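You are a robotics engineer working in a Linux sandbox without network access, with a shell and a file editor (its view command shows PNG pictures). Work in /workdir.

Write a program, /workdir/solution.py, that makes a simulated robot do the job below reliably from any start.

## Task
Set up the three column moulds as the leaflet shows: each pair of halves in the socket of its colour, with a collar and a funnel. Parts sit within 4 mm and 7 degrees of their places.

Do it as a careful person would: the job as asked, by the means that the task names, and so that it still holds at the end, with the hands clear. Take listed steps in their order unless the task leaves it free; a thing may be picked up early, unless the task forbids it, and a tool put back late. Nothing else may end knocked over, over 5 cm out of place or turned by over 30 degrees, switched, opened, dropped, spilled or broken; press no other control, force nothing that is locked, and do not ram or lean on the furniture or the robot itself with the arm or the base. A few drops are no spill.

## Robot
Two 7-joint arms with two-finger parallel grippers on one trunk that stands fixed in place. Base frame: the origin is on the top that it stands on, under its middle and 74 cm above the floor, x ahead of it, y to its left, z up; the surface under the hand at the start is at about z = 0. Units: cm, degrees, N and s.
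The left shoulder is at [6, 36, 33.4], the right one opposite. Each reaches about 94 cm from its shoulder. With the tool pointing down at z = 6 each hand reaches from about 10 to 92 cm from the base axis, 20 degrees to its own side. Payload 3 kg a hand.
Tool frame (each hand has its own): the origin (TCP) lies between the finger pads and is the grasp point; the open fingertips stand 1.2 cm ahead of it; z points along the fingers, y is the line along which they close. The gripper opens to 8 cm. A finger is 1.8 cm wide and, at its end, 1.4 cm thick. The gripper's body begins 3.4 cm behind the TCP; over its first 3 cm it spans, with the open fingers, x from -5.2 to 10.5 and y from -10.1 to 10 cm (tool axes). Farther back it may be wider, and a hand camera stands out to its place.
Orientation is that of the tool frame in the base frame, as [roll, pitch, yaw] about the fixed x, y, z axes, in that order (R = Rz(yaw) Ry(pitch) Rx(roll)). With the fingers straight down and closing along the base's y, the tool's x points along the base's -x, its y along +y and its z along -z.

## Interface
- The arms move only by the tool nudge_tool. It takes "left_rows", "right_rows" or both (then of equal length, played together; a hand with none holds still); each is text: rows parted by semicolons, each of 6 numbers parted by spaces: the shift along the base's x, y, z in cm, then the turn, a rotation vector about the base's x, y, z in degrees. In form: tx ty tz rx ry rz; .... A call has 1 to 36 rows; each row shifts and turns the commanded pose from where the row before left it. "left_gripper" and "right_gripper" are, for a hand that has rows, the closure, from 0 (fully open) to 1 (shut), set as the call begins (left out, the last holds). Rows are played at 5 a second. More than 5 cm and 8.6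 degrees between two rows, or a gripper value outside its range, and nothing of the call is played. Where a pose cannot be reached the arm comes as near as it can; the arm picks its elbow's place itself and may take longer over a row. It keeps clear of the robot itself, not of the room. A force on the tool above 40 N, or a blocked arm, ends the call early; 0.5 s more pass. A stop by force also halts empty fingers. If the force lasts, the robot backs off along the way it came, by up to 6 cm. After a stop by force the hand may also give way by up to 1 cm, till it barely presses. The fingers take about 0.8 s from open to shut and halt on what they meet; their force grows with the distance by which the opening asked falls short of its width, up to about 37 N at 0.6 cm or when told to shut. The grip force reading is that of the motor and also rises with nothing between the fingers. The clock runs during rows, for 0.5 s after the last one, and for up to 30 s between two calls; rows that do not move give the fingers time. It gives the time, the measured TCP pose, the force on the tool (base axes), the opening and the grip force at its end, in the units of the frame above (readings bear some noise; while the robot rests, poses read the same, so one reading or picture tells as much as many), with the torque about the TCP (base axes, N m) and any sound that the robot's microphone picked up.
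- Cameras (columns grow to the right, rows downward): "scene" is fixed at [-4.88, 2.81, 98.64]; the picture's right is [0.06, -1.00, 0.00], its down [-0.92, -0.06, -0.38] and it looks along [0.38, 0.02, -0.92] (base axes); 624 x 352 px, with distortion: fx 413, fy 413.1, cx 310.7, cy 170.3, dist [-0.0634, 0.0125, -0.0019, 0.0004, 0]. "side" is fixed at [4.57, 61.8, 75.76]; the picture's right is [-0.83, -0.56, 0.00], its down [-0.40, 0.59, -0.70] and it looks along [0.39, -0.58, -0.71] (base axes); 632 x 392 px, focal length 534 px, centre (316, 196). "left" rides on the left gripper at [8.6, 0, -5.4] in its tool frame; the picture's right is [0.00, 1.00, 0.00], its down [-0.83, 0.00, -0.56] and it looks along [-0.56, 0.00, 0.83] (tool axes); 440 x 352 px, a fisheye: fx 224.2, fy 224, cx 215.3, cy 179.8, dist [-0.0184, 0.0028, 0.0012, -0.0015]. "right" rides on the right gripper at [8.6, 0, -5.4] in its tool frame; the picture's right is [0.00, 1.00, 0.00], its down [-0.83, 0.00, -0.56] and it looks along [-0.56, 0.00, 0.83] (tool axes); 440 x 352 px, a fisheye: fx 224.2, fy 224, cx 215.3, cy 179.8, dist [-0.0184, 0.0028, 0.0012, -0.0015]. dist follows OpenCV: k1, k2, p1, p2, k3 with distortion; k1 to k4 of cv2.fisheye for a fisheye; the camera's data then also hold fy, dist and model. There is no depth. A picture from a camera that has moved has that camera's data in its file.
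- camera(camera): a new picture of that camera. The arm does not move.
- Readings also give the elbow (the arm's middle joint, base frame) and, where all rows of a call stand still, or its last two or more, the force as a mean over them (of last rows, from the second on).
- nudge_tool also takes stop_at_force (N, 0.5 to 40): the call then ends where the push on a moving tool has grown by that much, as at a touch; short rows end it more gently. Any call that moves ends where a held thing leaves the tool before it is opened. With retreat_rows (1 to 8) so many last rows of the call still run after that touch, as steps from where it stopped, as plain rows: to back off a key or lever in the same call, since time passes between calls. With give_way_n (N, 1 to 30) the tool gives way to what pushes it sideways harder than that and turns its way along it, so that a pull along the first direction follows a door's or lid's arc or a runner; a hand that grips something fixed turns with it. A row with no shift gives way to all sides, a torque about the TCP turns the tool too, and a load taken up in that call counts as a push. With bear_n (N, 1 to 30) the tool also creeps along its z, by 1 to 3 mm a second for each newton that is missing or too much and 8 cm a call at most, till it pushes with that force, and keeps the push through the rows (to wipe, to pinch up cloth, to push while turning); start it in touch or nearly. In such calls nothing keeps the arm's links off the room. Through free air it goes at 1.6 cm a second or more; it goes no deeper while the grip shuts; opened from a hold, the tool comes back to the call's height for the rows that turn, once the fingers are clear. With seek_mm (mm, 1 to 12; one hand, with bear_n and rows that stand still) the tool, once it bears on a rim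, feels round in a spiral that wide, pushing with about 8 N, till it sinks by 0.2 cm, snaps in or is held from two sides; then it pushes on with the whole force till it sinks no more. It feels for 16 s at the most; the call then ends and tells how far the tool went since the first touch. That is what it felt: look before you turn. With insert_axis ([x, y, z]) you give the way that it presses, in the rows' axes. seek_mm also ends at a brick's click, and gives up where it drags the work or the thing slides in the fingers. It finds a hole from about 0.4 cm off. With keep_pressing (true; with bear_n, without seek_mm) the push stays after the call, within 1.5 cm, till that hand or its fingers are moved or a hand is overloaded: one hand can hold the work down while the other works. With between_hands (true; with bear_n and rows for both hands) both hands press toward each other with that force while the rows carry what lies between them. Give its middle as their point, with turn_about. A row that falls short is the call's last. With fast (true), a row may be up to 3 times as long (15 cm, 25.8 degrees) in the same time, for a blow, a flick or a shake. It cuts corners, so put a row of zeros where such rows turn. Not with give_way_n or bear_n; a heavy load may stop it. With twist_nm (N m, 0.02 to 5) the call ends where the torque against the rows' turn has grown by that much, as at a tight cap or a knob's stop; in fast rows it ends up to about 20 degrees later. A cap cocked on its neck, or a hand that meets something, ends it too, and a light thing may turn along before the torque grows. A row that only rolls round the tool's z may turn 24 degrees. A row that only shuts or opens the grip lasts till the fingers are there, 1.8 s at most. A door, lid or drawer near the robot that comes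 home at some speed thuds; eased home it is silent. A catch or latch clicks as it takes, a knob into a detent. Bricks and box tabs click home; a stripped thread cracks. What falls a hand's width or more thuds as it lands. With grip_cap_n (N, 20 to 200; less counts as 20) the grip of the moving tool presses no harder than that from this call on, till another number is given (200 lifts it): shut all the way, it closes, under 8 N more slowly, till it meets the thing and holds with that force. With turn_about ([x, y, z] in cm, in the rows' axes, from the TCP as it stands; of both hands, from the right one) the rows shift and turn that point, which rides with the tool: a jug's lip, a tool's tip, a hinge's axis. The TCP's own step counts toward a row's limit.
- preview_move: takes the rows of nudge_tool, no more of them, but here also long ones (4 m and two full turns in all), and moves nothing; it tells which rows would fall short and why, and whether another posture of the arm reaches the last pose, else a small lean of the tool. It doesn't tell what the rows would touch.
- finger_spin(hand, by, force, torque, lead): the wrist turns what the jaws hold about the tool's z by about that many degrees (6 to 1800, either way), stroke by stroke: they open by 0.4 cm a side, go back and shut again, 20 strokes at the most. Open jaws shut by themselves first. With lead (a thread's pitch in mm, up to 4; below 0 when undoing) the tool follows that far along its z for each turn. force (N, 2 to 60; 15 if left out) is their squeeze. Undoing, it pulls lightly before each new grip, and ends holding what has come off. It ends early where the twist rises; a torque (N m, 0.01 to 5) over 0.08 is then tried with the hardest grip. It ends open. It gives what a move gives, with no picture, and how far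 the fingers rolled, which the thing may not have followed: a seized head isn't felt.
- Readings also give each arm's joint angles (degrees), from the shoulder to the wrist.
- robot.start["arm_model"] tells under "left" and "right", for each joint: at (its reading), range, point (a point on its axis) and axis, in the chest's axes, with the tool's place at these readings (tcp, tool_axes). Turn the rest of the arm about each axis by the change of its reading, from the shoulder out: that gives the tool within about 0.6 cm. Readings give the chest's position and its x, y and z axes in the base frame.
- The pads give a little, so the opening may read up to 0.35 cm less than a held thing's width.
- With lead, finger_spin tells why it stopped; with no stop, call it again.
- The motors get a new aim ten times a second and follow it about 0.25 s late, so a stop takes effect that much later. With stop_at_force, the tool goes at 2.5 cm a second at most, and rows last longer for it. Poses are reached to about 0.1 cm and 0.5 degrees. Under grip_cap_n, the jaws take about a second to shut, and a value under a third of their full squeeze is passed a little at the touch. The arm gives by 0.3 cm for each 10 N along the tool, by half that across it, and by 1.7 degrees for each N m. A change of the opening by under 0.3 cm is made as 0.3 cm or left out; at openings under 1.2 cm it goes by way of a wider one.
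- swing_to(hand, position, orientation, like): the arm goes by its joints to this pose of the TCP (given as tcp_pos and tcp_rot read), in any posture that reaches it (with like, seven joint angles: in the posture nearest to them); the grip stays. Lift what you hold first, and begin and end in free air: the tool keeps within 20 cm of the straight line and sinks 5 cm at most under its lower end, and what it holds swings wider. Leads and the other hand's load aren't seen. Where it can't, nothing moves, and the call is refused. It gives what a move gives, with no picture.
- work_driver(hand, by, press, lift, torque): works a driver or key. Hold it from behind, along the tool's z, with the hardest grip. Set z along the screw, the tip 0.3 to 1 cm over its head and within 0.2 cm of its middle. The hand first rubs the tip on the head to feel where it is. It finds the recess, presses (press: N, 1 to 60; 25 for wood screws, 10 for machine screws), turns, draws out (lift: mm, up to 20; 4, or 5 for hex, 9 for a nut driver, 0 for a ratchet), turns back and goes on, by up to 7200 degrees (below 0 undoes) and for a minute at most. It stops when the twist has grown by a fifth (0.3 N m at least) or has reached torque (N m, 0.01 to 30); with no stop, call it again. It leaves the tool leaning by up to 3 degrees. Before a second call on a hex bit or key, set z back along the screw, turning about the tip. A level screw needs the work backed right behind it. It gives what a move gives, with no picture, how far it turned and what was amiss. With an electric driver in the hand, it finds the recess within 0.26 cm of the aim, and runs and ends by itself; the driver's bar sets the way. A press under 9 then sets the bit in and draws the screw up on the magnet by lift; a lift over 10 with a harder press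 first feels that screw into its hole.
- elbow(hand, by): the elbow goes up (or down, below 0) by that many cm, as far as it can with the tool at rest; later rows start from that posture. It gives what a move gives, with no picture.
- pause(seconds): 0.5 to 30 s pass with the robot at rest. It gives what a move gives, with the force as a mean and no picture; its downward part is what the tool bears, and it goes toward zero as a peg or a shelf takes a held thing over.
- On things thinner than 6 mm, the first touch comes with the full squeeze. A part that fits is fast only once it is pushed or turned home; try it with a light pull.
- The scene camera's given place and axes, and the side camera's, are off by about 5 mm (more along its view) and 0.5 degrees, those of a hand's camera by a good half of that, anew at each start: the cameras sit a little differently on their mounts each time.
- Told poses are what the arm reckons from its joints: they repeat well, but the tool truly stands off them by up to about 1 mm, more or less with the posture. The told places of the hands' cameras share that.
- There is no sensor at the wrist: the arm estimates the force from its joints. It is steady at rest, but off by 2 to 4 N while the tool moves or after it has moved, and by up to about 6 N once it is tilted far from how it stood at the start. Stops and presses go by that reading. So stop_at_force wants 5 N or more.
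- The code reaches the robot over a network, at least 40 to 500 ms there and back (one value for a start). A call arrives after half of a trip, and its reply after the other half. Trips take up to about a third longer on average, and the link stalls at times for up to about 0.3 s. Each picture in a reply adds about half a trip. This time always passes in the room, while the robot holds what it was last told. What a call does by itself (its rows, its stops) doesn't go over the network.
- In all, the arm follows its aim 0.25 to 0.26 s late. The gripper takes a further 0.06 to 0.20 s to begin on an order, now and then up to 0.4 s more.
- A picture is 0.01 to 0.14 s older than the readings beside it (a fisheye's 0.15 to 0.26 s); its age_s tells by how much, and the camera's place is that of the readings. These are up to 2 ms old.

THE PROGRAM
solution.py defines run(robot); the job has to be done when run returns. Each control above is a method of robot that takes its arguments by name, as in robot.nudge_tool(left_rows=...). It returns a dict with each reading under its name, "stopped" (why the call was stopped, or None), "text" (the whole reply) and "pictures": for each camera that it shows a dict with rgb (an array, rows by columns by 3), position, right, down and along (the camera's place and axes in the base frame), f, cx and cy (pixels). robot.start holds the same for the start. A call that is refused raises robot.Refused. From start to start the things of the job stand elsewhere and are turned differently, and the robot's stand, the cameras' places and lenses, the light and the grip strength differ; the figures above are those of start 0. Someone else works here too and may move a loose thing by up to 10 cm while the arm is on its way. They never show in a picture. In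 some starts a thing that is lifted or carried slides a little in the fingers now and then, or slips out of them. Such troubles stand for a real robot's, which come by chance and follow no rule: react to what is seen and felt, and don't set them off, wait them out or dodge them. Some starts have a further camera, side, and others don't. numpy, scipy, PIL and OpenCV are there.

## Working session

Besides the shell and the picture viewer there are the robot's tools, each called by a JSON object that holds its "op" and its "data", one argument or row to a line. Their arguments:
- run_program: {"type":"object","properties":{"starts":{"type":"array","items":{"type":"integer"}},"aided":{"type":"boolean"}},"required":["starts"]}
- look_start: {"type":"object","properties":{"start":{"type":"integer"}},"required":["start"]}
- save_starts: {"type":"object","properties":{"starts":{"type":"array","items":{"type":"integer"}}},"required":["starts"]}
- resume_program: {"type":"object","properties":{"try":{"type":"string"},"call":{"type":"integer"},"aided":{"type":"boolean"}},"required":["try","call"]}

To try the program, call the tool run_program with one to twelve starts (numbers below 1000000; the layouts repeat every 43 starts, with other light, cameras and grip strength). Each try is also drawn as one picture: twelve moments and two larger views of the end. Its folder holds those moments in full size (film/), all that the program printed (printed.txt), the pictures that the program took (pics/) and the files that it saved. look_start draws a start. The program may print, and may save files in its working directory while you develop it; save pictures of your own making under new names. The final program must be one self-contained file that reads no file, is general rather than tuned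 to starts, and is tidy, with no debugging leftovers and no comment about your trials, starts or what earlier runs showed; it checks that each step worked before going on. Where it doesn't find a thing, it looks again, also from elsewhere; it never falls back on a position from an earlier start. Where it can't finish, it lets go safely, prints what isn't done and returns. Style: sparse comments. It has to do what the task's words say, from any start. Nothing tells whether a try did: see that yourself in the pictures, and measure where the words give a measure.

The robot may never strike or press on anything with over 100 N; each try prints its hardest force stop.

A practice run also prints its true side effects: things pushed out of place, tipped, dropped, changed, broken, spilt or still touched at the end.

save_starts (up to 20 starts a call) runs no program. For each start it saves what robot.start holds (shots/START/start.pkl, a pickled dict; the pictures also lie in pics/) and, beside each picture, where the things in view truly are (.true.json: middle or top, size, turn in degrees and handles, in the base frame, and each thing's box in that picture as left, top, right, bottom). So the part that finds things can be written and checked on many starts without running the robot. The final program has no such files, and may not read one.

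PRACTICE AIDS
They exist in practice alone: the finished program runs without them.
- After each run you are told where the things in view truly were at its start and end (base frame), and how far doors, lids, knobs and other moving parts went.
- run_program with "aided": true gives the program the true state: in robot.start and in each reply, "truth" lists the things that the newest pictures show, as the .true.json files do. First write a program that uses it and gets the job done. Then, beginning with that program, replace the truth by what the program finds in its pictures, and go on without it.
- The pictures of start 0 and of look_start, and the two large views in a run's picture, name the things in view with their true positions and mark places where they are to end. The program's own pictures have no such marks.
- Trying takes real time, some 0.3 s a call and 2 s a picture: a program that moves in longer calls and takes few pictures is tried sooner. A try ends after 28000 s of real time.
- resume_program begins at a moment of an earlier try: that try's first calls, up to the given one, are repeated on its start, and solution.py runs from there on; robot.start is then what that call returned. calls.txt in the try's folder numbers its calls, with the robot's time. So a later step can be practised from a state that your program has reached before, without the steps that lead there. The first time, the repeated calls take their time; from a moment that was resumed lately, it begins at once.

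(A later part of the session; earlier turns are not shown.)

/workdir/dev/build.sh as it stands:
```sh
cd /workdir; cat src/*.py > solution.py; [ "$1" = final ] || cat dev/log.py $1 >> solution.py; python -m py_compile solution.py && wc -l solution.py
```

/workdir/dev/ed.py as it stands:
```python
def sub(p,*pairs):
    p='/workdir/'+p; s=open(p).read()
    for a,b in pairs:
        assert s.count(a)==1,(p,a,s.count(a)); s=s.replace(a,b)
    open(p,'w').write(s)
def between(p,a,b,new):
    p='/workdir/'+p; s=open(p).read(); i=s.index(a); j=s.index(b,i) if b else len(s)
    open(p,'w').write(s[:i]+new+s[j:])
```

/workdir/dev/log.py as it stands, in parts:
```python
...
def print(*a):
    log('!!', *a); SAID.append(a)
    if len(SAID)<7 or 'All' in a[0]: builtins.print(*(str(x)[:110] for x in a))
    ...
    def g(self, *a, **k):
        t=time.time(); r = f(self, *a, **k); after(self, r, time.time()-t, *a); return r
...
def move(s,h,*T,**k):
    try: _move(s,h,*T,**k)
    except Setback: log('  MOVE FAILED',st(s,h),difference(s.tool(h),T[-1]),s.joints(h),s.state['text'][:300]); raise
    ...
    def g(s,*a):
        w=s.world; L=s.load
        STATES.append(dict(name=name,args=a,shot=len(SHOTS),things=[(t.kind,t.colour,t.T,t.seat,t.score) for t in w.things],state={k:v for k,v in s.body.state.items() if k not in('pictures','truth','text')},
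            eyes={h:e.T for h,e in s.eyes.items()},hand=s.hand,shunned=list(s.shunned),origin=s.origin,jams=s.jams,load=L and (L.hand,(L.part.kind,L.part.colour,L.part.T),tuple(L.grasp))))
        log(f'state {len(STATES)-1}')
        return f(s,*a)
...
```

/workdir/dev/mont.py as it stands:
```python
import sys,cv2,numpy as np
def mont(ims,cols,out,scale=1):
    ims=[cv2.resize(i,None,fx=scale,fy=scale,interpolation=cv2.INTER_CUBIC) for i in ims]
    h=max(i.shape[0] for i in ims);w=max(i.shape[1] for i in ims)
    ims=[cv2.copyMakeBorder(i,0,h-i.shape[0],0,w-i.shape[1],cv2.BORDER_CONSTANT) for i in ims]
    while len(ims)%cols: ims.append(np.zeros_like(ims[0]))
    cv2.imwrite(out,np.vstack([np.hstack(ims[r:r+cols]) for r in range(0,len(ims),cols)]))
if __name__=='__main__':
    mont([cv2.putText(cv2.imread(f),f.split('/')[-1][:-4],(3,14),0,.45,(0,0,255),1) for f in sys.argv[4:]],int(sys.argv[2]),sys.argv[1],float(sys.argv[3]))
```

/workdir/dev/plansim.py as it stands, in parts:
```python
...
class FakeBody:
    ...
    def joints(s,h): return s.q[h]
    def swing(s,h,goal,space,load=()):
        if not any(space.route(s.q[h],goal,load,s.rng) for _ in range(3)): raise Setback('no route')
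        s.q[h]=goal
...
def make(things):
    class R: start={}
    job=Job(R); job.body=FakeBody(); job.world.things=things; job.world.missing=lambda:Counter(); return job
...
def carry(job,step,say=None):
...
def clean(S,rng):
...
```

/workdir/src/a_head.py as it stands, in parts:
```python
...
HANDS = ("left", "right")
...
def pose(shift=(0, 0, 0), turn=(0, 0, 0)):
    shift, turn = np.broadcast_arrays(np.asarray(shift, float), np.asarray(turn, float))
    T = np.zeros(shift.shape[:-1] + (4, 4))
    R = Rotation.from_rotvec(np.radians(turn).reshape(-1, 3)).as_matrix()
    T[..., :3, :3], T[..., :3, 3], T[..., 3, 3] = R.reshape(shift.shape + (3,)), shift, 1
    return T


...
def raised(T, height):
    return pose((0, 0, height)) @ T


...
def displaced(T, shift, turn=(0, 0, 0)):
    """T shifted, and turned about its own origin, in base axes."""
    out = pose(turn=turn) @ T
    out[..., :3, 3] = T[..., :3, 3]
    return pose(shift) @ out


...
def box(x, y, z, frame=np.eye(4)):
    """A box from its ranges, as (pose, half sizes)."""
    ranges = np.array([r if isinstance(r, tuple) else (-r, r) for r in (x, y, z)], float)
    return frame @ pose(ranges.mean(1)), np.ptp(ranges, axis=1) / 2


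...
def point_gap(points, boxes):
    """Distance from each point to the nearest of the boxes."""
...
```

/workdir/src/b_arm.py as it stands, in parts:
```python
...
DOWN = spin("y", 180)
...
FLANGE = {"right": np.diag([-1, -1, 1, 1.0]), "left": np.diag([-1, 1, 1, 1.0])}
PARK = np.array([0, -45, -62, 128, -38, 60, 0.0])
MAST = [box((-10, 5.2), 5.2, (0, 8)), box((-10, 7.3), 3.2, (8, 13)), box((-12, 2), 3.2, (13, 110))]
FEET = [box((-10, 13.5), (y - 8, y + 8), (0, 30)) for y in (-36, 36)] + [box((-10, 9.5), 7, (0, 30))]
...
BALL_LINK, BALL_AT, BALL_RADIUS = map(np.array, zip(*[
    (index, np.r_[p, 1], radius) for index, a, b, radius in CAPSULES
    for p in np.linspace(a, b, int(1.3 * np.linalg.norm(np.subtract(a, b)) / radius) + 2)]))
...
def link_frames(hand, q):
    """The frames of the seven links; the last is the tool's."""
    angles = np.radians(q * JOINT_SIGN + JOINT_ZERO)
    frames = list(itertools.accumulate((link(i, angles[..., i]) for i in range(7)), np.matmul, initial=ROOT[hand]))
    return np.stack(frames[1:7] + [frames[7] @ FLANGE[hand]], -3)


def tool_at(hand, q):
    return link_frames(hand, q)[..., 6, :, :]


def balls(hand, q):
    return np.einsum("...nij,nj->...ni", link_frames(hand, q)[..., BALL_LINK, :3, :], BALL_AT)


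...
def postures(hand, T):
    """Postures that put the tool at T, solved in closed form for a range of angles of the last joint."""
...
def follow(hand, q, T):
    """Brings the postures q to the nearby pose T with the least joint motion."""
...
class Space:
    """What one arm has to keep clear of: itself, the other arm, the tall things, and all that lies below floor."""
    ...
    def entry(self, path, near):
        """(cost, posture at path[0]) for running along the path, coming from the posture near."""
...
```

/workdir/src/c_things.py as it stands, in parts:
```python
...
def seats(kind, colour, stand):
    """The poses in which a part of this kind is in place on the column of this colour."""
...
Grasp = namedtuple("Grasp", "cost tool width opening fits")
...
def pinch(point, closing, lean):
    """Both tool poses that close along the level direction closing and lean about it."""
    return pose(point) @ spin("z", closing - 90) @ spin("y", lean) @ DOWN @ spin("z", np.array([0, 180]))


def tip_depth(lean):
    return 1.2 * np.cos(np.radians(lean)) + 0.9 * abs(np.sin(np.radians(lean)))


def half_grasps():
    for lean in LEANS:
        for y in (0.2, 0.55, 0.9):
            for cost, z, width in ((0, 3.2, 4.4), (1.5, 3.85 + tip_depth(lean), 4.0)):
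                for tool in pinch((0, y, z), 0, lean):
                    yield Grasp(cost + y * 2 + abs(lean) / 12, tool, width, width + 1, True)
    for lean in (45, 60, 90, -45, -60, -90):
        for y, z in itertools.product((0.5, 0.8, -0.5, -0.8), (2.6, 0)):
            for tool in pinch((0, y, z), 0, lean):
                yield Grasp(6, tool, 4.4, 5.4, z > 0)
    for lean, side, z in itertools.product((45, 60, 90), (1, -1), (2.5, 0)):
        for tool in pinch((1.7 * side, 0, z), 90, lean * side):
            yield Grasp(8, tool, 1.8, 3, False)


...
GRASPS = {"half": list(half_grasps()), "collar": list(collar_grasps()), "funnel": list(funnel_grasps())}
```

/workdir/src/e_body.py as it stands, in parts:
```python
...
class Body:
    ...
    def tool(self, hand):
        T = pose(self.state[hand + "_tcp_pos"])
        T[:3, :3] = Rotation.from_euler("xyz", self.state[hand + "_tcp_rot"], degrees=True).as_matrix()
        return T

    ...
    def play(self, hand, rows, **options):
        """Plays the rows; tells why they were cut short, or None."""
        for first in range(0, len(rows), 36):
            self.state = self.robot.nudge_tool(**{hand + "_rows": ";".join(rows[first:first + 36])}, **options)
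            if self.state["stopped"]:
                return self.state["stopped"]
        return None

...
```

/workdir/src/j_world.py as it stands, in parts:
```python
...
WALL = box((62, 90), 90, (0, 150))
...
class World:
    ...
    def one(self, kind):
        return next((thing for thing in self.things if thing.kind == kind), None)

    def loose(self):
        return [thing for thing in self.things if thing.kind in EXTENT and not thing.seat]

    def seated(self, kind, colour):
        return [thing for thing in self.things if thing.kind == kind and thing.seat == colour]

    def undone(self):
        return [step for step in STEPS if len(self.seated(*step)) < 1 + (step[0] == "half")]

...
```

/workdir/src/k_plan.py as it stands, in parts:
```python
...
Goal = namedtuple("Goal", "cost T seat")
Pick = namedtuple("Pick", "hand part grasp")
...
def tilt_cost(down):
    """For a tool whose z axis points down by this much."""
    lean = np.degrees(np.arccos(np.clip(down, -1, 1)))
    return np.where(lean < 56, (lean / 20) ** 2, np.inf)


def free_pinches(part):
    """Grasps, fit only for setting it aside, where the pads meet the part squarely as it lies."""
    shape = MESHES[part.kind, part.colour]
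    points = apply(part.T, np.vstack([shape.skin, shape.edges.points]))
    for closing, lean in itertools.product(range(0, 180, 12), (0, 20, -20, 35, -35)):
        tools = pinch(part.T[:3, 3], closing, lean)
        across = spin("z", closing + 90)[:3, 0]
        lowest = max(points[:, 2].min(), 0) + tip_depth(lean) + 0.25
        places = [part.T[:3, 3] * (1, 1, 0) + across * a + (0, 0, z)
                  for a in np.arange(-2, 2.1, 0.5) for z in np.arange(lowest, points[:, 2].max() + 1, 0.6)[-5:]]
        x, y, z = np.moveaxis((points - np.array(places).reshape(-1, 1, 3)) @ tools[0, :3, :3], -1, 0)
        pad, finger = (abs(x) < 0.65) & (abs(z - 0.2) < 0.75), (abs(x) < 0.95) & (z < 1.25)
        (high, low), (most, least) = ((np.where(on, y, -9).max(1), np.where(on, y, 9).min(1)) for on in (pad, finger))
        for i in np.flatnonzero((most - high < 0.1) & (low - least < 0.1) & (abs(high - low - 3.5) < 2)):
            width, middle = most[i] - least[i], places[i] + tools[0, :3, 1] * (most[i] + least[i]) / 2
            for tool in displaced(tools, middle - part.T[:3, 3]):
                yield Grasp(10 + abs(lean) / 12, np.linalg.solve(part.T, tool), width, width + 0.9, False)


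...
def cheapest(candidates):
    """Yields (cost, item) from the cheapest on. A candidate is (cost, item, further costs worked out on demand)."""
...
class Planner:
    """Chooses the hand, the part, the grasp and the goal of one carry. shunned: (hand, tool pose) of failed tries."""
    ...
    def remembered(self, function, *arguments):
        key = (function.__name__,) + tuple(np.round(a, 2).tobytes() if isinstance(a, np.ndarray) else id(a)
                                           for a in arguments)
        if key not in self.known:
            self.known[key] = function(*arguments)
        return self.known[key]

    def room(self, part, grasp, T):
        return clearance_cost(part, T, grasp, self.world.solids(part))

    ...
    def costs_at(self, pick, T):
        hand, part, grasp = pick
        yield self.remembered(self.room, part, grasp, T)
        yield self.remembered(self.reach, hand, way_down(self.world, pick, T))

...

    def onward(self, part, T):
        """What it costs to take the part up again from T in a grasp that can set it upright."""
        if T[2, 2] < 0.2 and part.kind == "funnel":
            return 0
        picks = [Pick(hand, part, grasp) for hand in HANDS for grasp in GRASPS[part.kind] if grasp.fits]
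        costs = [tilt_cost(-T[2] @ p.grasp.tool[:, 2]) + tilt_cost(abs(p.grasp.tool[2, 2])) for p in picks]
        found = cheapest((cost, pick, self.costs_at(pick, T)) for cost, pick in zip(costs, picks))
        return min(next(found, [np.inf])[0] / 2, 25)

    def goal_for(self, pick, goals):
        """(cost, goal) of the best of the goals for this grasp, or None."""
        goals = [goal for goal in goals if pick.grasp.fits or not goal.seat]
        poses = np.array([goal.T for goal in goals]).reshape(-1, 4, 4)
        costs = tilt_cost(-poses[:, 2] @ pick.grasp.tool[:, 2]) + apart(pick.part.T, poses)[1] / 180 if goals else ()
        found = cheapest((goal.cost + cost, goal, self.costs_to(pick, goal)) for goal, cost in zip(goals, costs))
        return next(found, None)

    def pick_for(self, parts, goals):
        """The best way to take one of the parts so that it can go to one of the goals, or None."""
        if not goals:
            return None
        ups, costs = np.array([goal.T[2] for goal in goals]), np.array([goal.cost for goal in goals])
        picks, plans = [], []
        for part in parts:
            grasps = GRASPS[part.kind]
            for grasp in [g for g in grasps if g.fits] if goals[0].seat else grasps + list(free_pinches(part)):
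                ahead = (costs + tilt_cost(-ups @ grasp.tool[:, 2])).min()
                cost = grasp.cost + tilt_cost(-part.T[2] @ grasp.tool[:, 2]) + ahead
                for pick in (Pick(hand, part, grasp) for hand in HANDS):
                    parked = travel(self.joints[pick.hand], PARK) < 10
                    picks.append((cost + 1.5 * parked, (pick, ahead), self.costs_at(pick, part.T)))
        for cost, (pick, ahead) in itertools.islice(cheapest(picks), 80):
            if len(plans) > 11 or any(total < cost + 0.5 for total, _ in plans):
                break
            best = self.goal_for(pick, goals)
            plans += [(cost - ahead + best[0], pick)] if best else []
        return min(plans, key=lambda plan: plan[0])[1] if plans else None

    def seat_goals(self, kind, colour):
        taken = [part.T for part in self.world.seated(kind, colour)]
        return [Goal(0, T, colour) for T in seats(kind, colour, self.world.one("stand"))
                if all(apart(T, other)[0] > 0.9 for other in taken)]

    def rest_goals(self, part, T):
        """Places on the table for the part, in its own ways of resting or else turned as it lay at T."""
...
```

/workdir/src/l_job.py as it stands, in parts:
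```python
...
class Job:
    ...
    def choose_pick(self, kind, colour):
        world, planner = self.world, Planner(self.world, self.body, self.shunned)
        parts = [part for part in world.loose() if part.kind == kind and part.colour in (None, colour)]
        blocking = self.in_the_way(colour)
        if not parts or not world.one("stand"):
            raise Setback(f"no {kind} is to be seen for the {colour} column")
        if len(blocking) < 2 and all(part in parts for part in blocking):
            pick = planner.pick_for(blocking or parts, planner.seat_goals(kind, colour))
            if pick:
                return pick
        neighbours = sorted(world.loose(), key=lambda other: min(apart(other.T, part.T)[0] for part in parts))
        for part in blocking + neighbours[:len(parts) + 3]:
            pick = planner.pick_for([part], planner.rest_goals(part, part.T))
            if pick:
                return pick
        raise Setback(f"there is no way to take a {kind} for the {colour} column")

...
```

View /workdir/tmp/a.png

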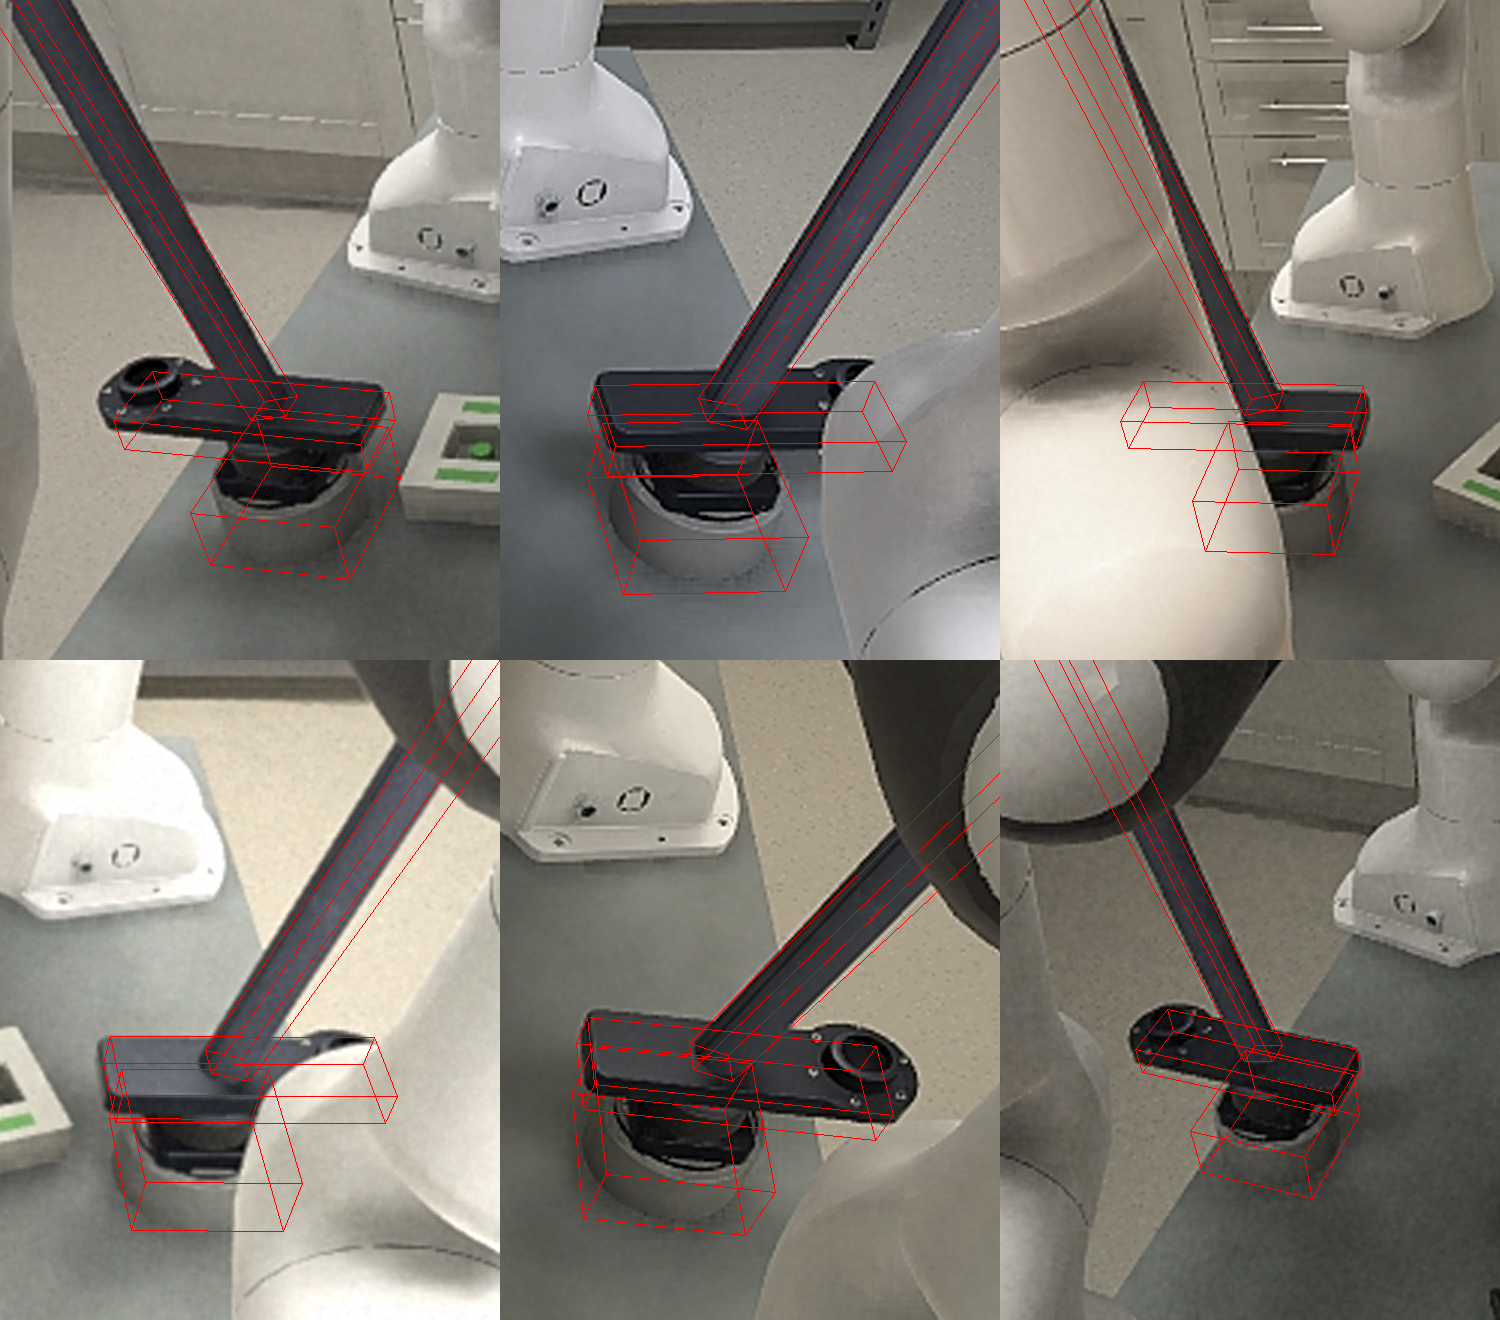

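```bash
cd /workdir && python - <<'E'
import sys; sys.path.insert(0,'dev')
from ed import *
sub('src/b_arm.py',("MAST = [box((-10, 5.2), 5.2, (0, 8)), box((-10, 7.3), 3.2, (8, 13)), box((-12, 2), 3.2, (13, 110))]",
"MAST = [box((-10, 5.2), 5.2, (0, 6)), box((-12, 7.3), 3, (6, 11.3)), box((-25, 2), 4, (60, 110)),\n        box((-3, 1.6), 1.4, (0, 55), pose((0, 0, 10.5), (0, -13, 0)))]"))
E
cat > dev/e3.py <<'E'

def run(robot):
    job=Job(robot); b=job.body; hand='right'
    for h in HANDS:
        b.play(h,b.rows(h,[raised(b.tool(h),42-b.tool(h)[2,3])],2.5))
    for yaw,start,step in ((90,(18,0,22),(-.5,0,0)),(-90,(18,0,22),(-.5,0,0)),(90,(12,12,22),(0,-.5,0)),(90,(12,-12,22),(0,.5,0)),(0,(18,0,22),(-.5,0,0)),(180,(18,0,22),(-.5,0,0))):
        T=pose(start,(0,0,yaw))@DOWN; sp=Space(hand,PARK,[WALL],5)
        q=sp.entry([raised(T,10),T],b.joints(hand))[1]
        if q is None: builtins.print('no',yaw,start); continue
        job.world.top=lambda but=None:13
        job.swing(hand,q); b.move(hand,T)
        for dz in (0,-10):
            rows=';'.join([f'0 0 {dz} 0 0 0']+[' '.join(map(str,step))+' 0 0 0']*30)
            r=robot.preview_move(right_rows=rows); builtins.print(yaw,start,step,dz,r['text'][:330].replace('\n',' '))
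            qq=b.joints(hand)[None]; g=[]
            for k in range(31):
                qq=follow(hand,qq,displaced(T,np.array(step)*k+(0,0,dz)))[0]; qq=follow(hand,qq,displaced(T,np.array(step)*k+(0,0,dz)))[0]; g.append((point_gap(balls(hand,qq),MAST)-BALL_RADIUS).min())
            builtins.print('   model gaps rows 1,4,7..',np.round(g[::3],1))
        b.move(hand,raised(T,10))
E
sh dev/build.sh dev/e3.py
```

```text
1905 solution.py
```

{"op": "run_program", "data": {
  "starts": [6],
  "aided": true
}}

```text
start 6: the program ran to its end; ended at 63 s after 43 calls; force stops 0; side effects: none; picture: runs/015_start6/film.png
truly, at the start (base frame, cm): column stand middle [20.6, 6.0, 1.7], turned 3.0 degrees; green column half middle [21.9, 36.1, 6.3], turned -90.0 degrees; green column half middle [27.5, 28.9, 6.3], turned -90.0 degrees; column collar middle [22.3, -13.2, 2.4], turned -88.0 degrees; pouring funnel middle [22.6, -20.6, 2.6], turned 92.0 degrees; yellow column half middle [21.9, 28.9, 6.3], turned 90.0 degrees; yellow column half middle [33.1, 36.1, 6.3], turned -90.0 degrees; column collar middle [28.9, -13.0, 2.4], turned -88.0 degrees; pouring funnel middle [29.2, -20.4, 2.6], turned 92.0 degrees; purple column half middle [27.5, 36.1, 6.3], turned 90.0 degrees; purple column half middle [33.1, 28.9, 6.3], turned 90.0 degrees; column collar middle [35.5, -12.8, 2.4], turned -88.0 degrees; pouring funnel middle [35.8, -20.2, 2.6], turned 92.0 degrees; column mould leaflet middle [51.8, -0.6, 13.3], turned -93.0 degrees; ball of twine middle [63.0, 54.0, 3.5], turned 120.0 degrees; shell holder middle [27.5, 32.5, 1.4], turned -90.0 degrees
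truly, at the end (base frame, cm): column stand middle [20.6, 6.0, 1.7], turned 3.0 degrees; green column half middle [21.9, 36.1, 6.3], turned -90.0 degrees; green column half middle [27.5, 28.9, 6.3], turned -90.0 degrees; column collar middle [22.3, -13.2, 2.4], turned -88.0 degrees; pouring funnel middle [22.6, -20.6, 2.6], turned 92.0 degrees; yellow column half middle [21.9, 28.9, 6.3], turned 90.0 degrees; yellow column half middle [33.1, 36.1, 6.3], turned -90.0 degrees; column collar middle [28.9, -13.0, 2.4], turned -88.0 degrees; pouring funnel middle [29.2, -20.4, 2.6], turned 92.0 degrees; purple column half middle [27.5, 36.1, 6.3], turned 90.0 degrees; purple column half middle [33.1, 28.9, 6.3], turned 90.0 degrees; column collar middle [35.5, -12.8, 2.4], turned -88.0 degrees; pouring funnel middle [35.8, -20.2, 2.6], turned 92.0 degrees; funnel holder middle [29.0, -16.6, 0.8], turned -88.0 degrees; column mould leaflet middle [51.8, -0.6, 13.3], turned -93.0 degrees
rm would meet the robot's body; short by 0.6 cm and 0.0 degrees; no clear posture reaches the last pose from here)
   model gaps rows 1,4,7.. [ 4.5  3.9  2.5  1.1 -0.1 -0.6 -1.5 -2.9 -3.4 -3.4 -3.4]
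90 (12, 12, 22) (0, -0.5, 0) 0 every row is in reach
   model gaps rows 1,4,7.. [9.4 8.1 7.  6.  5.1 4.4 3.9 3.7 3.7 3.7 3.9]
90 (12, 12, 22) (0, -0.5, 0) -10 every row is in reach
   model gaps rows 1,4,7.. [ 5.6  5.6  4.4  2.9  1.6  0.4 -0.1 -0.1 -0.1 -0.1 -0.1]
90 (12, -12, 22) (0, 0.5, 0) 0 right hand would fall short: row 17 (row 17: the arm would meet the robot's body; short by 0.4 cm and 0.0 degrees; another posture of the arm reaches the last pose)
   model gaps rows 1,4,7.. [ 5.   3.8  2.7  1.5  0.1 -1.2 -2.2 -2.4 -3.6 -3.6 -3.6]
90 (12, -12, 22) (0, 0.5, 0) -10 right hand would fall short: row 1, 2, 3 (row 1: joint 2, 4 at its end (1 is at the shoulder); short by 6.9 cm and 0.0 degrees; another posture of the arm reaches the last pose)
   model gaps rows 1,4,7.. [ 3.3  1.9  0.7 -0.3 -1.3 -2.8 -3.6 -3.6 -3.6 -3.6 -3.6]
0 (18, 0, 22) (-0.5, 0, 0) 0 right hand would fall short: row 21, 22, 23, 24, 25, 26, 27, 28, 29, 30, 31 (row 21: the arm would meet the robot's body; short by 0.5 cm and 0.0 degrees; no clear posture reaches the last pose from here; it does with the tool turned by [30.0, 0.0, 0.0] degrees about the base axes)
   model gaps rows 1,4,7.. [ 8.   6.5  5.1  3.6  2.2  0.7 -0.8 -2.2 -2.9 -2.9 -2.9]
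0 (18, 0, 22) (-0.5, 0, 0) -10 right hand would fall short: row 16, 17, 18, 19, 20, 21, 22, 23, 24, 25, 26, 27, 28, 29, 30, 31 (row 16: the arm would meet the robot's body; short by 0.4 cm and 0.0 degrees; no clear posture reaches the last pose from here)
   model gaps rows 1,4,7.. [ 4.3  4.2  2.8  1.4 -0.1 -1.6 -2.9 -2.9 -2.9 -2.9 -2.9]
180 (18, 0, 22) (-0.5, 0, 0) 0 right hand would fall short: row 31 (row 31: the arm would meet the robot's body; short by 0.5 cm and 0.0 degrees; no clear posture reaches the last pose from here; it does with the tool turned by [-11.0, 11.0, 0.0] degrees about the base axes)
   model gaps rows 1,4,7.. [9.1 8.1 7.1 6.1 5.3 4.5 3.8 3.3 2.9 2.7 1.9]
180 (18, 0, 22) (-0.5, 0, 0) -10 right hand would fall short: row 27, 28, 29, 30, 31 (row 27: the arm would meet the robot's body; short by 0.7 cm and 0.0 degrees; no clear posture reaches the last pose from here; it does with the tool turned by [0.0, 30.0, 0.0] degrees about the base axes)
   model gaps rows 1,4,7.. [ 6.6  5.7  4.8  4.   3.   1.6  0.2 -0.6 -0.6 -0.6 -0.6]
```

```bash
cd /workdir && head -8 runs/015_start6/printed.txt | sed -E 's/(row [0-9]+)(, [0-9]+)+/\1../' | cut -c1-220
```

```text
90 (18, 0, 22) (-0.5, 0, 0) 0 right hand would fall short: row 21.. (row 21: the arm would meet the robot's body; short by 0.4 cm and 0.0 degrees; no clear posture reaches the last pose from here)
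   model gaps rows 1,4,7.. [ 9.1  8.   6.6  5.2  3.7  2.2  0.8 -0.7 -2.1 -3.4 -3.4]
90 (18, 0, 22) (-0.5, 0, 0) -10 right hand would fall short: row 17.. (row 17: the arm would meet the robot's body; short by 0.6 cm and 0.0 degrees; no clear posture reaches the last pose from here)
   model gaps rows 1,4,7.. [ 4.5  3.9  2.5  1.1 -0.1 -0.6 -1.5 -2.9 -3.4 -3.4 -3.4]
-90 (18, 0, 22) (-0.5, 0, 0) 0 right hand would fall short: row 21.. (row 21: the arm would meet the robot's body; short by 0.4 cm and 0.0 degrees; no clear posture reaches the last pose from here)
   model gaps rows 1,4,7.. [ 9.2  8.1  6.6  5.2  3.7  2.2  0.8 -0.7 -2.1 -3.4 -3.4]
-90 (18, 0, 22) (-0.5, 0, 0) -10 right hand would fall short: row 17.. (row 17: the arm would meet the robot's body; short by 0.6 cm and 0.0 degrees; no clear posture reaches the last pose from here)
   model gaps rows 1,4,7.. [ 4.5  3.9  2.5  1.1 -0.1 -0.6 -1.5 -2.9 -3.4 -3.4 -3.4]
```

```bash
cd /workdir && cat > tmp/k2.py <<'E'
import sys; sys.path.insert(0,'dev')
from vis import *
T=tool_at('right',PARK); print(T, link_frames('right',PARK)[:,:3,3])
for q1 in (0,15,30,45,60):
    q=PARK+np.array([q1,0,-q1*1.15,0,0,0,0]); F=link_frames('right',q); B=balls('right',q); print(q,F[3,:3,3],F[4,:3,3],F[6,:3,3],F[6,:3,2],(B-BALL_RADIUS[:,None]).min(0),(B+BALL_RADIUS[:,None]).max(0))
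E
python tmp/k2.py
```

```text
[[ -0.66   0.71   0.26  21.33]
 [  0.67   0.7   -0.23 -85.11]
 [ -0.34   0.02  -0.94  41.65]
 [  0.     0.     0.     1.  ]] [[  6.   -36.    33.4 ]
 [  6.   -36.    33.4 ]
 [-16.34 -36.    55.74]
 [-13.61 -43.28  58.48]
 [ 10.25 -74.49  58.09]
 [ 10.25 -74.49  58.09]
 [ 21.33 -85.11  41.65]]
[  0. -45. -62. 128. -38.  60.   0.] [-13.61 -43.28  58.48] [ 10.25 -74.49  58.09] [ 21.33 -85.11  41.65] [ 0.26 -0.23 -0.94] [-23.15 -92.12  -3.6 ] [ 28.2  -22.7   70.03]
[ 15.   -45.   -79.25 128.   -38.    60.     0.  ] [-12.43 -49.33  56.83] [ 12.76 -78.52  49.37] [ 23.77 -84.91  30.83] [ 0.24 -0.01 -0.97] [-21.97 -93.4   -3.6 ] [ 30.54 -22.96  66.8 ]
[ 30.  -45.  -96.5 128.  -38.   60.    0. ] [ -9.82 -54.6   55.08] [ 15.78 -80.36  40.14] [ 25.41 -82.43  19.91] [ 0.15  0.19 -0.97] [-19.61 -92.74  -3.6 ] [ 32.58 -23.7   65.1 ]
[  45.    -45.   -113.75  128.    -38.     60.      0.  ] [ -6.12 -58.8   53.4 ] [ 18.2  -80.22  31.21] [ 25.14 -78.38   9.89] [ 0.02  0.35 -0.94] [-16.38 -91.97  -3.6 ] [ 33.19 -24.9   63.08]
[  60.  -45. -131.  128.  -38.   60.    0.] [ -1.69 -61.78  51.92] [ 19.27 -78.82  23.4 ] [ 22.4  -73.93   1.67] [-0.16  0.47 -0.87] [-12.5  -90.39  -3.6 ] [ 32.11 -26.45  60.92]
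```

```bash
cd /workdir && python - <<'E'
import cv2,glob,sys
sys.path.insert(0,'dev')
from mont import mont
fs=sorted(glob.glob('runs/014_start26/film/*'))
print(fs)
mont([cv2.imread(f) for f in fs[2:8]],3,'tmp/a.png',.8)
E
```

```text
['runs/014_start26/film/00_0s.png', 'runs/014_start26/film/01_34s.png', 'runs/014_start26/film/02_72s.png', 'runs/014_start26/film/03_104s.png', 'runs/014_start26/film/04_180s.png', 'runs/014_start26/film/05_252s.png', 'runs/014_start26/film/06_350s.png', 'runs/014_start26/film/07_480s.png', 'runs/014_start26/film/08_666s.png', 'runs/014_start26/film/09_783s.png', 'runs/014_start26/film/10_920s.png', 'runs/014_start26/film/11_1043s.png']
```

View /workdir/tmp/a.png

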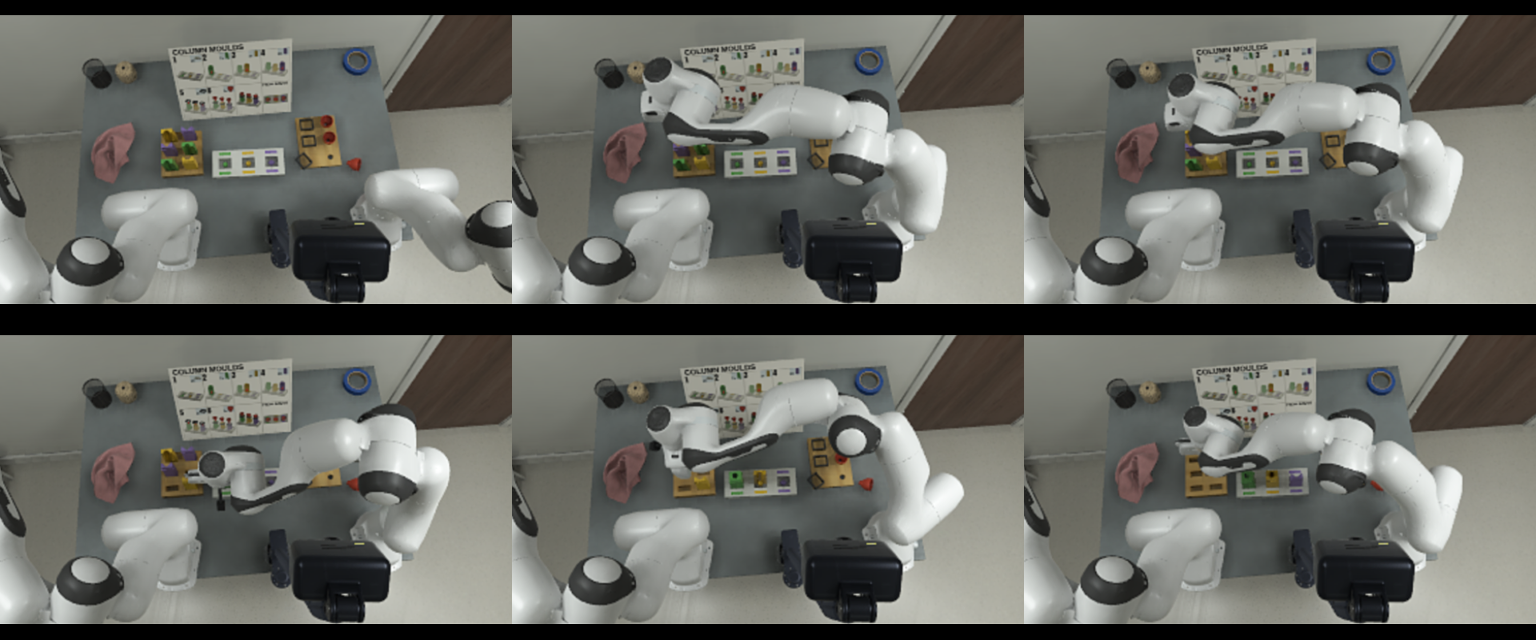

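```bash
cd /workdir && cat > tmp/k3.py <<'E'
import sys; sys.path.insert(0,'dev')
from plansim import *
P0=PARK.copy()
parks={0:P0,20:np.array([20,-40,-80,120,-35,55,0.]),40:np.array([40,-35,-100,112,-32,50,0.])}
for k,q in parks.items(): print(k,tool_at('right',q)[:3,3],tool_at('right',q)[2,2],link_frames('right',q)[3,:3,3]) if sys.argv[1]=='6' else 0
for S in map(int,sys.argv[1:]):
    out=[]
    for k,q in parks.items():
        PARK[:]=q
        th=clean(S,np.random.default_rng(S)); job=make(th); w=job.world; row=[]
        for step in [('half','green')]*2+[('half','yellow')]*2+[('collar','green')]:
            pl=Planner(w,job.body,[]); parts=[p for p in w.loose() if p.kind==step[0] and p.colour in(None,step[1])]; goals=pl.seat_goals(*step)
            pick=pl.pick_for(parts,goals)
            if pick:
                c,g=pl.goal_for(pick,goals); row.append(f"{pick.hand[0]}{pick.grasp.cost+sum(pl.costs_at(pick,pick.part.T)):.0f}+{c:.0f}"); part=pick.part
            else: row.append('---'); part,g=parts[0],goals[0]
            part.T,part.seat=g.T,g.seat
        out.append(f"{k}: "+' '.join(row))
    print(S,' | '.join(out),flush=True)
E
(OMP_NUM_THREADS=1 timeout 560 python tmp/k3.py 6 22 15 10 0 1 2 > tmp/o1 2>&1 &  OMP_NUM_THREADS=1 timeout 560 python tmp/k3.py 41 18 35 8 11 21 3 > tmp/o2 2>&1; wait); cat tmp/o1 tmp/o2
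```

```text
0 [ 21.33 -85.11  41.65] -0.9394915413036315 [-13.61 -43.28  58.48]
20 [ 27.08 -89.62  36.66] -0.9442771673122234 [ -9.28 -50.21  58.53]
40 [ 30.6  -94.21  31.79] -0.9550746850388454 [ -3.56 -54.63  58.46]
6 0: r3+6 --- r3+0 r6+1 r3+4 | 20: r3+5 r14+13 r2+-0 r5+1 r3+4 | 40: r2+6 --- r2+-0 r7+2 r3+4
22 0: l8+9 --- l3+4 r12+1 r2+5 | 20: r5+9 --- r6+0 l10+4 r2+1 | 40: r4+4 --- l4+4 r12+2 r2+0
15 0: r4+0 --- l5+0 r11+2 r1+0 | 20: r3+-0 --- l3+1 r6+2 r1+0 | 40: r3+-0 --- l5+0 r12+2 r1+0
10 0: r3+4 r15+6 r4+0 r13+3 l2+0 | 20: r2+4 --- r3+0 r9+3 l1+0 | 40: r2+4 --- r2+0 r11+3 l1+0
0 0: r2+-0 r5+2 r2+-0 r2+2 l1+0 | 20: r2+-0 r3+2 r0+2 r2+-0 l1+0 | 40: r2+-0 r3+2 r-0+2 r2+-0 l1+0
1 0: r1+1 r3+2 r0+1 r2+1 l1+0 | 20: r1+1 r3+3 r-0+1 r2+1 l1+1 | 40: r1+1 r2+3 r-0+1 r2+1 l1+0
2 0: r2+-0 r3+0 r0+1 r2+1 l1+0 | 20: r1+-0 r3+0 r-0+1 r2+1 l1+0 | 40: r2+-0 r2+0 r-0+1 r2+1 l1+0
41 0: l5+9 --- l2+4 r5+0 r1+2 | 20: r4+7 --- r2+2 l4+7 r1+0 | 40: r2+3 --- r2+2 l5+7 r1+0
18 0: r4+2 --- l3+1 r12+0 r2+5 | 20: r3+2 --- l3+1 r6+2 r2+2 | 40: r3+2 --- l4+2 r12+2 r2+1
35 0: r3+0 r15+2 r4+-0 r13+2 l2+0 | 20: r2+0 --- r3+-0 r9+2 l1+-0 | 40: r2+0 --- r2+-0 r11+2 l1+0
8 0: r3+1 --- l2+0 r5+0 r1+0 | 20: r2+0 l9+3 l2+0 r3+2 r1+0 | 40: r2+0 l9+3 r2+2 l3+3 r1+0
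11 0: r2+0 r3+2 r0+2 l3+-0 l1+0 | 20: r1+0 r3+-0 r1+0 l3+-0 l1+0 | 40: r2+0 r2+0 r1+0 l4+-0 l1+0
21 0: r2+-0 r3+2 r0+1 r2+-0 l1+0 | 20: r1+-0 r3+-0 r-0+1 r2+1 l1+0 | 40: r2+-0 r2+0 r-0+2 r2+-0 l1+0
3 0: r2+0 r5+1 r2+0 r4+2 r1+1 | 20: r2+-0 r5+2 r1+1 r2+1 r1+1 | 40: r2+-0 r4+2 r0+2 r2+1 r1+0
```

```bash
cd /workdir && cat src/f_shapes.py | sed -n 55,113p; python - <<'E'
import sys; sys.path.insert(0,'dev')
from vis import *
T=tool_at('right',PARK)
for dz in (0,-3):
  q=postures('right',raised(T,dz)); q=q[(q[:,1]<0)&(abs(q[:,0]-20)<25)&(abs(q[:,4])<90)]; print(q[::3])
E
```

```text
def half_mesh(groove):
    def section(x, back, front=None):
        face = np.array([(-x, 0), *groove, (x, 0)]) - (0, 0.9)
        rear = np.c_[face[::-1, 0], np.full(len(face), back)]
        if front is not None:
            face[:, 1] = front
        return np.vstack([face, rear])

    body, neck, seam = section(2.2, 0.9), section(2, 0.7), section(1.9, 0.62, 0.62)
    return mesh(loft([ring(seam, -5.5), ring(body, -5.5), ring(body, 3.7), ring(neck, 3.7), ring(neck, 5.5),
                      ring(seam, 5.5)], 0.4))


def circle(radius, angles):
    return radius * np.c_[np.cos(np.radians(angles)), np.sin(np.radians(angles))]


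def collar_mesh():
    profile = ((0, 0), (0, -0.8), (0.41, -0.8), (0.41, 0.8), (0, 0.8), (0, 0))
    return mesh(loft([ring(rectangle(2.12 + out, 1.72 + out), z) for out, z in profile], 0.35))


FUNNEL_PROFILE = ((0.5, -1.5), (0.5, -2.25), (0.68, -2.25), (0.87, -1), (1.39, -1), (2.28, 0.6), (2.35, 2.25),
                  (2.15, 2.25), (2.1, 0.82), (0.55, -1), (0.5, -1.5))


def funnel_mesh():
    return mesh(loft([ring(circle(r, np.arange(0, 360, 15)), z) for r, z in FUNNEL_PROFILE], 0.4))


def stand_mesh():
    marks = [rectangle(2.425, 2.025, (x, 0)) for x in SOCKET_X.values()]
    marks += [rectangle(2.2, 0.55, (x, y)) for x in SOCKET_X.values() for y in (-3.65, 3.65)]
    return mesh(block(13, 5, 0, STAND_TOP, 0.8), *(marking(outline, STAND_TOP, 0.8) for outline in marks))


def leaflet_mesh():
    quads, normals, samples = block(21, 0.05, 0, 30, 2)
    R = LEAFLET_FACE[:3, :3].T
    samples = samples @ R
    samples[:, 0] += LEAFLET_FACE[:3, 3]
    return mesh((apply(LEAFLET_FACE, quads), normals @ R, samples))


MESHES = {
    ("half", "green"): half_mesh(circle(1.04, np.linspace(180, 0, 9))),
    ("half", "yellow"): half_mesh([(-1.12, 0), (-0.56, 0.96), (0.56, 0.96), (1.12, 0)]),
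    ("half", "purple"): half_mesh([(-1.38, 0), (0, 1.38), (1.38, 0)]),
    ("collar", None): collar_mesh(), ("funnel", None): funnel_mesh(), ("stand", None): stand_mesh(),
    ("rack", None): mesh(block(7.5, 8.5, 0, 2.8, 0.8)), ("tray", None): mesh(block(7.5, 10, 0, 1.6, 0.8)),
    ("leaflet", None): leaflet_mesh(),
}
CUBE = mesh(block(1, 1, -1, 1, 9))


def mesh_heights(part, T):
    heights = apply(T, MESHES[part.kind, part.colour].quads)[..., 2]
    return heights.min(), heights.max()
[[ -3.19 -41.23 -60.61 128.47 -33.61  57.69  -3.  ]
 [  3.13 -49.16 -63.   127.48 -42.5   62.76   3.  ]
 [  9.56 -59.03 -63.75 126.3  -52.02  70.1    9.  ]
 [ 17.24 -72.2  -62.2  124.95 -62.92  81.23  15.  ]
 [ 30.85 -93.81 -54.51 123.43 -78.81 102.3   21.  ]]
[[ -3.16 -40.31 -63.19 131.67 -34.64  53.29  -3.  ]
 [  2.58 -48.19 -65.67 130.66 -43.59  58.34   3.  ]
 [  8.42 -58.15 -66.61 129.47 -53.19  65.73   9.  ]
 [ 15.46 -71.84 -65.35 128.11 -64.26  77.19  15.  ]
 [ 29.24 -96.66 -57.32 126.59 -81.53 100.95  21.  ]]
```

```bash
cd /workdir && python - <<'E'
import sys; sys.path.insert(0,'dev')
from ed import *
sub('src/b_arm.py',("PARK = np.array([0, -45, -62, 128, -38, 60, 0.0])","PARK = np.array([20, -40, -76, 130, -38, 58, 0.0])"))
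sub('src/c_things.py',("""    for lean in (45, 60, 90, -45, -60, -90):
        for y, z""","""        for x in (1.5, -1.5):
            for cost, y, z, width in ((5, 0, 3.2, 1.8), (6.5, -0.1, 3.85 + tip_depth(lean), 1.6)):
                for tool in pinch((x, y, z), 90, lean):
                    yield Grasp(cost + abs(lean) / 12, tool, width, width + 1.1, True)
    for lean in (45, 60, 90, -45, -60, -90):
        for y, z"""))
sub('src/k_plan.py',("""    for closing, lean in itertools.product(range(0, 180, 12), (0, 20, -20, 35, -35)):""",
"""    level = min(part.T.T[:2], key=lambda axis: abs(axis[2]))
    closings = np.degrees(np.arctan2(level[1], level[0])) + np.arange(0, 180, 15)
    for closing, lean in itertools.product(closings, (0, 20, -20, 35, -35)):"""))
between('src/k_plan.py','    def onward(self','    def goal_for',
'''    def seating(self, hand, part, grasp):
        """What it costs to seat the part from this grasp; much, but not too much, where it cannot be done."""
        columns = [part.colour] if part.colour else [colour for kind, colour in self.world.undone() if kind == part.kind]
        best = self.goal_for(Pick(hand, part, grasp), self.seat_goals(part.kind, columns[0])) if columns else None
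        return min(best[0], 24) if best else 24

    def onward(self, part, T):
        """How awkward it is to take the part up again from T, to seat it or at least to set it upright."""
        def costs(pick):
            yield from self.costs_at(pick, T)
            yield self.remembered(self.seating, *pick)

        if T[2, 2] < 0.2 and part.kind == "funnel":
            return 0
        picks = [Pick(hand, part, grasp) for hand in HANDS for grasp in GRASPS[part.kind] if grasp.fits]
        leans = [tilt_cost(-T[2] @ p.grasp.tool[:, 2]) + tilt_cost(abs(p.grasp.tool[2, 2])) / 2 for p in picks]
        found = cheapest((lean + pick.grasp.cost / 2, pick, costs(pick)) for lean, pick in zip(leans, picks))
        return np.clip(next(found, [np.inf])[0] / 2 - 4, 0, 25)

''')
sub('src/k_plan.py',('''"""The best way to take one of the parts so that it can go to one of the goals, or None."""''','''"""(cost, pick) of the best way to take one of the parts so that it can go to one of the goals, or None."""'''),
("return min(plans, key=lambda plan: plan[0])[1] if plans else None","return min(plans, key=lambda plan: plan[0], default=None)"),
("""        taken = [part.T for part in self.world.seated(kind, colour)]
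        return [Goal(0, T, colour) for T in seats(kind, colour, self.world.one("stand"))
                if all""","""        taken, stand = [part.T for part in self.world.seated(kind, colour)], self.world.one("stand")
        return [Goal(0, T, colour) for T in (seats(kind, colour, stand) if stand else ())
                if all"""))
sub('src/l_job.py',("""            pick = planner.pick_for(blocking or parts, planner.seat_goals(kind, colour))
            if pick:
                return pick
""","""            # Of two halves the more awkward goes first, while an empty socket leaves the fingers more room.
            choices = [[part] for part in blocking or parts] if kind == "half" else [blocking or parts]
            plans = [plan for choice in choices if (plan := planner.pick_for(choice, planner.seat_goals(kind, colour)))]
            if plans:
                return max(plans, key=lambda plan: plan[0])[1]
"""),("""            pick = planner.pick_for([part], planner.rest_goals(part, part.T))
            if pick:
                return pick
""","""            if plan := planner.pick_for([part], planner.rest_goals(part, part.T)):
                return plan[1]
"""))
E
cat > tmp/p8.py <<'E'
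import sys; sys.path.insert(0,'dev')
from plansim import *
n=int(sys.argv[1])
for S in map(int,sys.argv[2:]):
    th=clean(S,np.random.default_rng(S)); job=make(th); say=[]
    try:
        while job.world.undone() and len(say)<n: carry(job,job.world.undone()[0],say)
    except Setback as e: say.append('!! '+str(e))
    print(S,len(say),' | '.join(s.replace(' half','') for s in say),flush=True)
E
python -c "
import sys; sys.path.insert(0,'dev')
from vis import *
B=balls('right',PARK);print(tool_at('right',PARK)[:3,3],(B-BALL_RADIUS[:,None]).min(0),(B+BALL_RADIUS[:,None]).max(0))"
(OMP_NUM_THREADS=1 timeout 560 python tmp/p8.py 5 6 22 15 10 0 > tmp/o1 2>&1 &  OMP_NUM_THREADS=1 timeout 560 python tmp/p8.py 5 41 18 35 8 11 > tmp/o2 2>&1; wait); cat tmp/o1 tmp/o2
```

```text
[ 30.56 -81.31  31.41] [-18.41 -90.33  -3.6 ] [ 36.9  -23.15  68.43]
6 5 r green w4.0 c4 lean10->green 5s | r green w4.0 c2 lean0->green 5s | r yellow w4.4 c0 lean0->yellow 1s | r yellow w4.0 c2 lean0->yellow 0s | r purple w4.4 c0 lean0->purple 1s
41 5 r green w1.6 c7 lean10->green 6s | r green w4.0 c4 lean10->green 2s | l yellow w4.0 c3 lean10->yellow 2s | r yellow w4.4 c1 lean0->yellow 3s | r purple w1.8 c6 lean10->purple 2s
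18 5 l green w4.0 c6 lean30->green 4s | r green w4.0 c3 lean0->green 5s | l yellow w4.0 c4 lean20->yellow 2s | r yellow w4.0 c3 lean10->yellow 3s | l purple w4.0 c4 lean30->purple 4s
35 5 r green w4.0 c2 lean0->green 3s | r green w4.1 c12 lean20->[42. 34.  6.] 29s | r green w4.4 c1 lean0->green 1s | r yellow w4.0 c3 lean10->yellow 3s | r yellow w4.0 c2 lean0->yellow 0s
8 5 l green w4.0 c4 lean30->green 2s | r green w4.0 c3 lean0->green 1s | l yellow w4.0 c3 lean10->yellow 1s | r yellow w4.4 c1 lean0->yellow 2s | r purple w1.8 c6 lean10->purple 2s
11 5 r green w4.0 c2 lean0->green 1s | r green w4.0 c2 lean0->green 0s | r yellow w4.0 c2 lean0->yellow 1s | r yellow w4.4 c1 lean0->yellow 1s | r purple w4.0 c2 lean0->purple 3s
```

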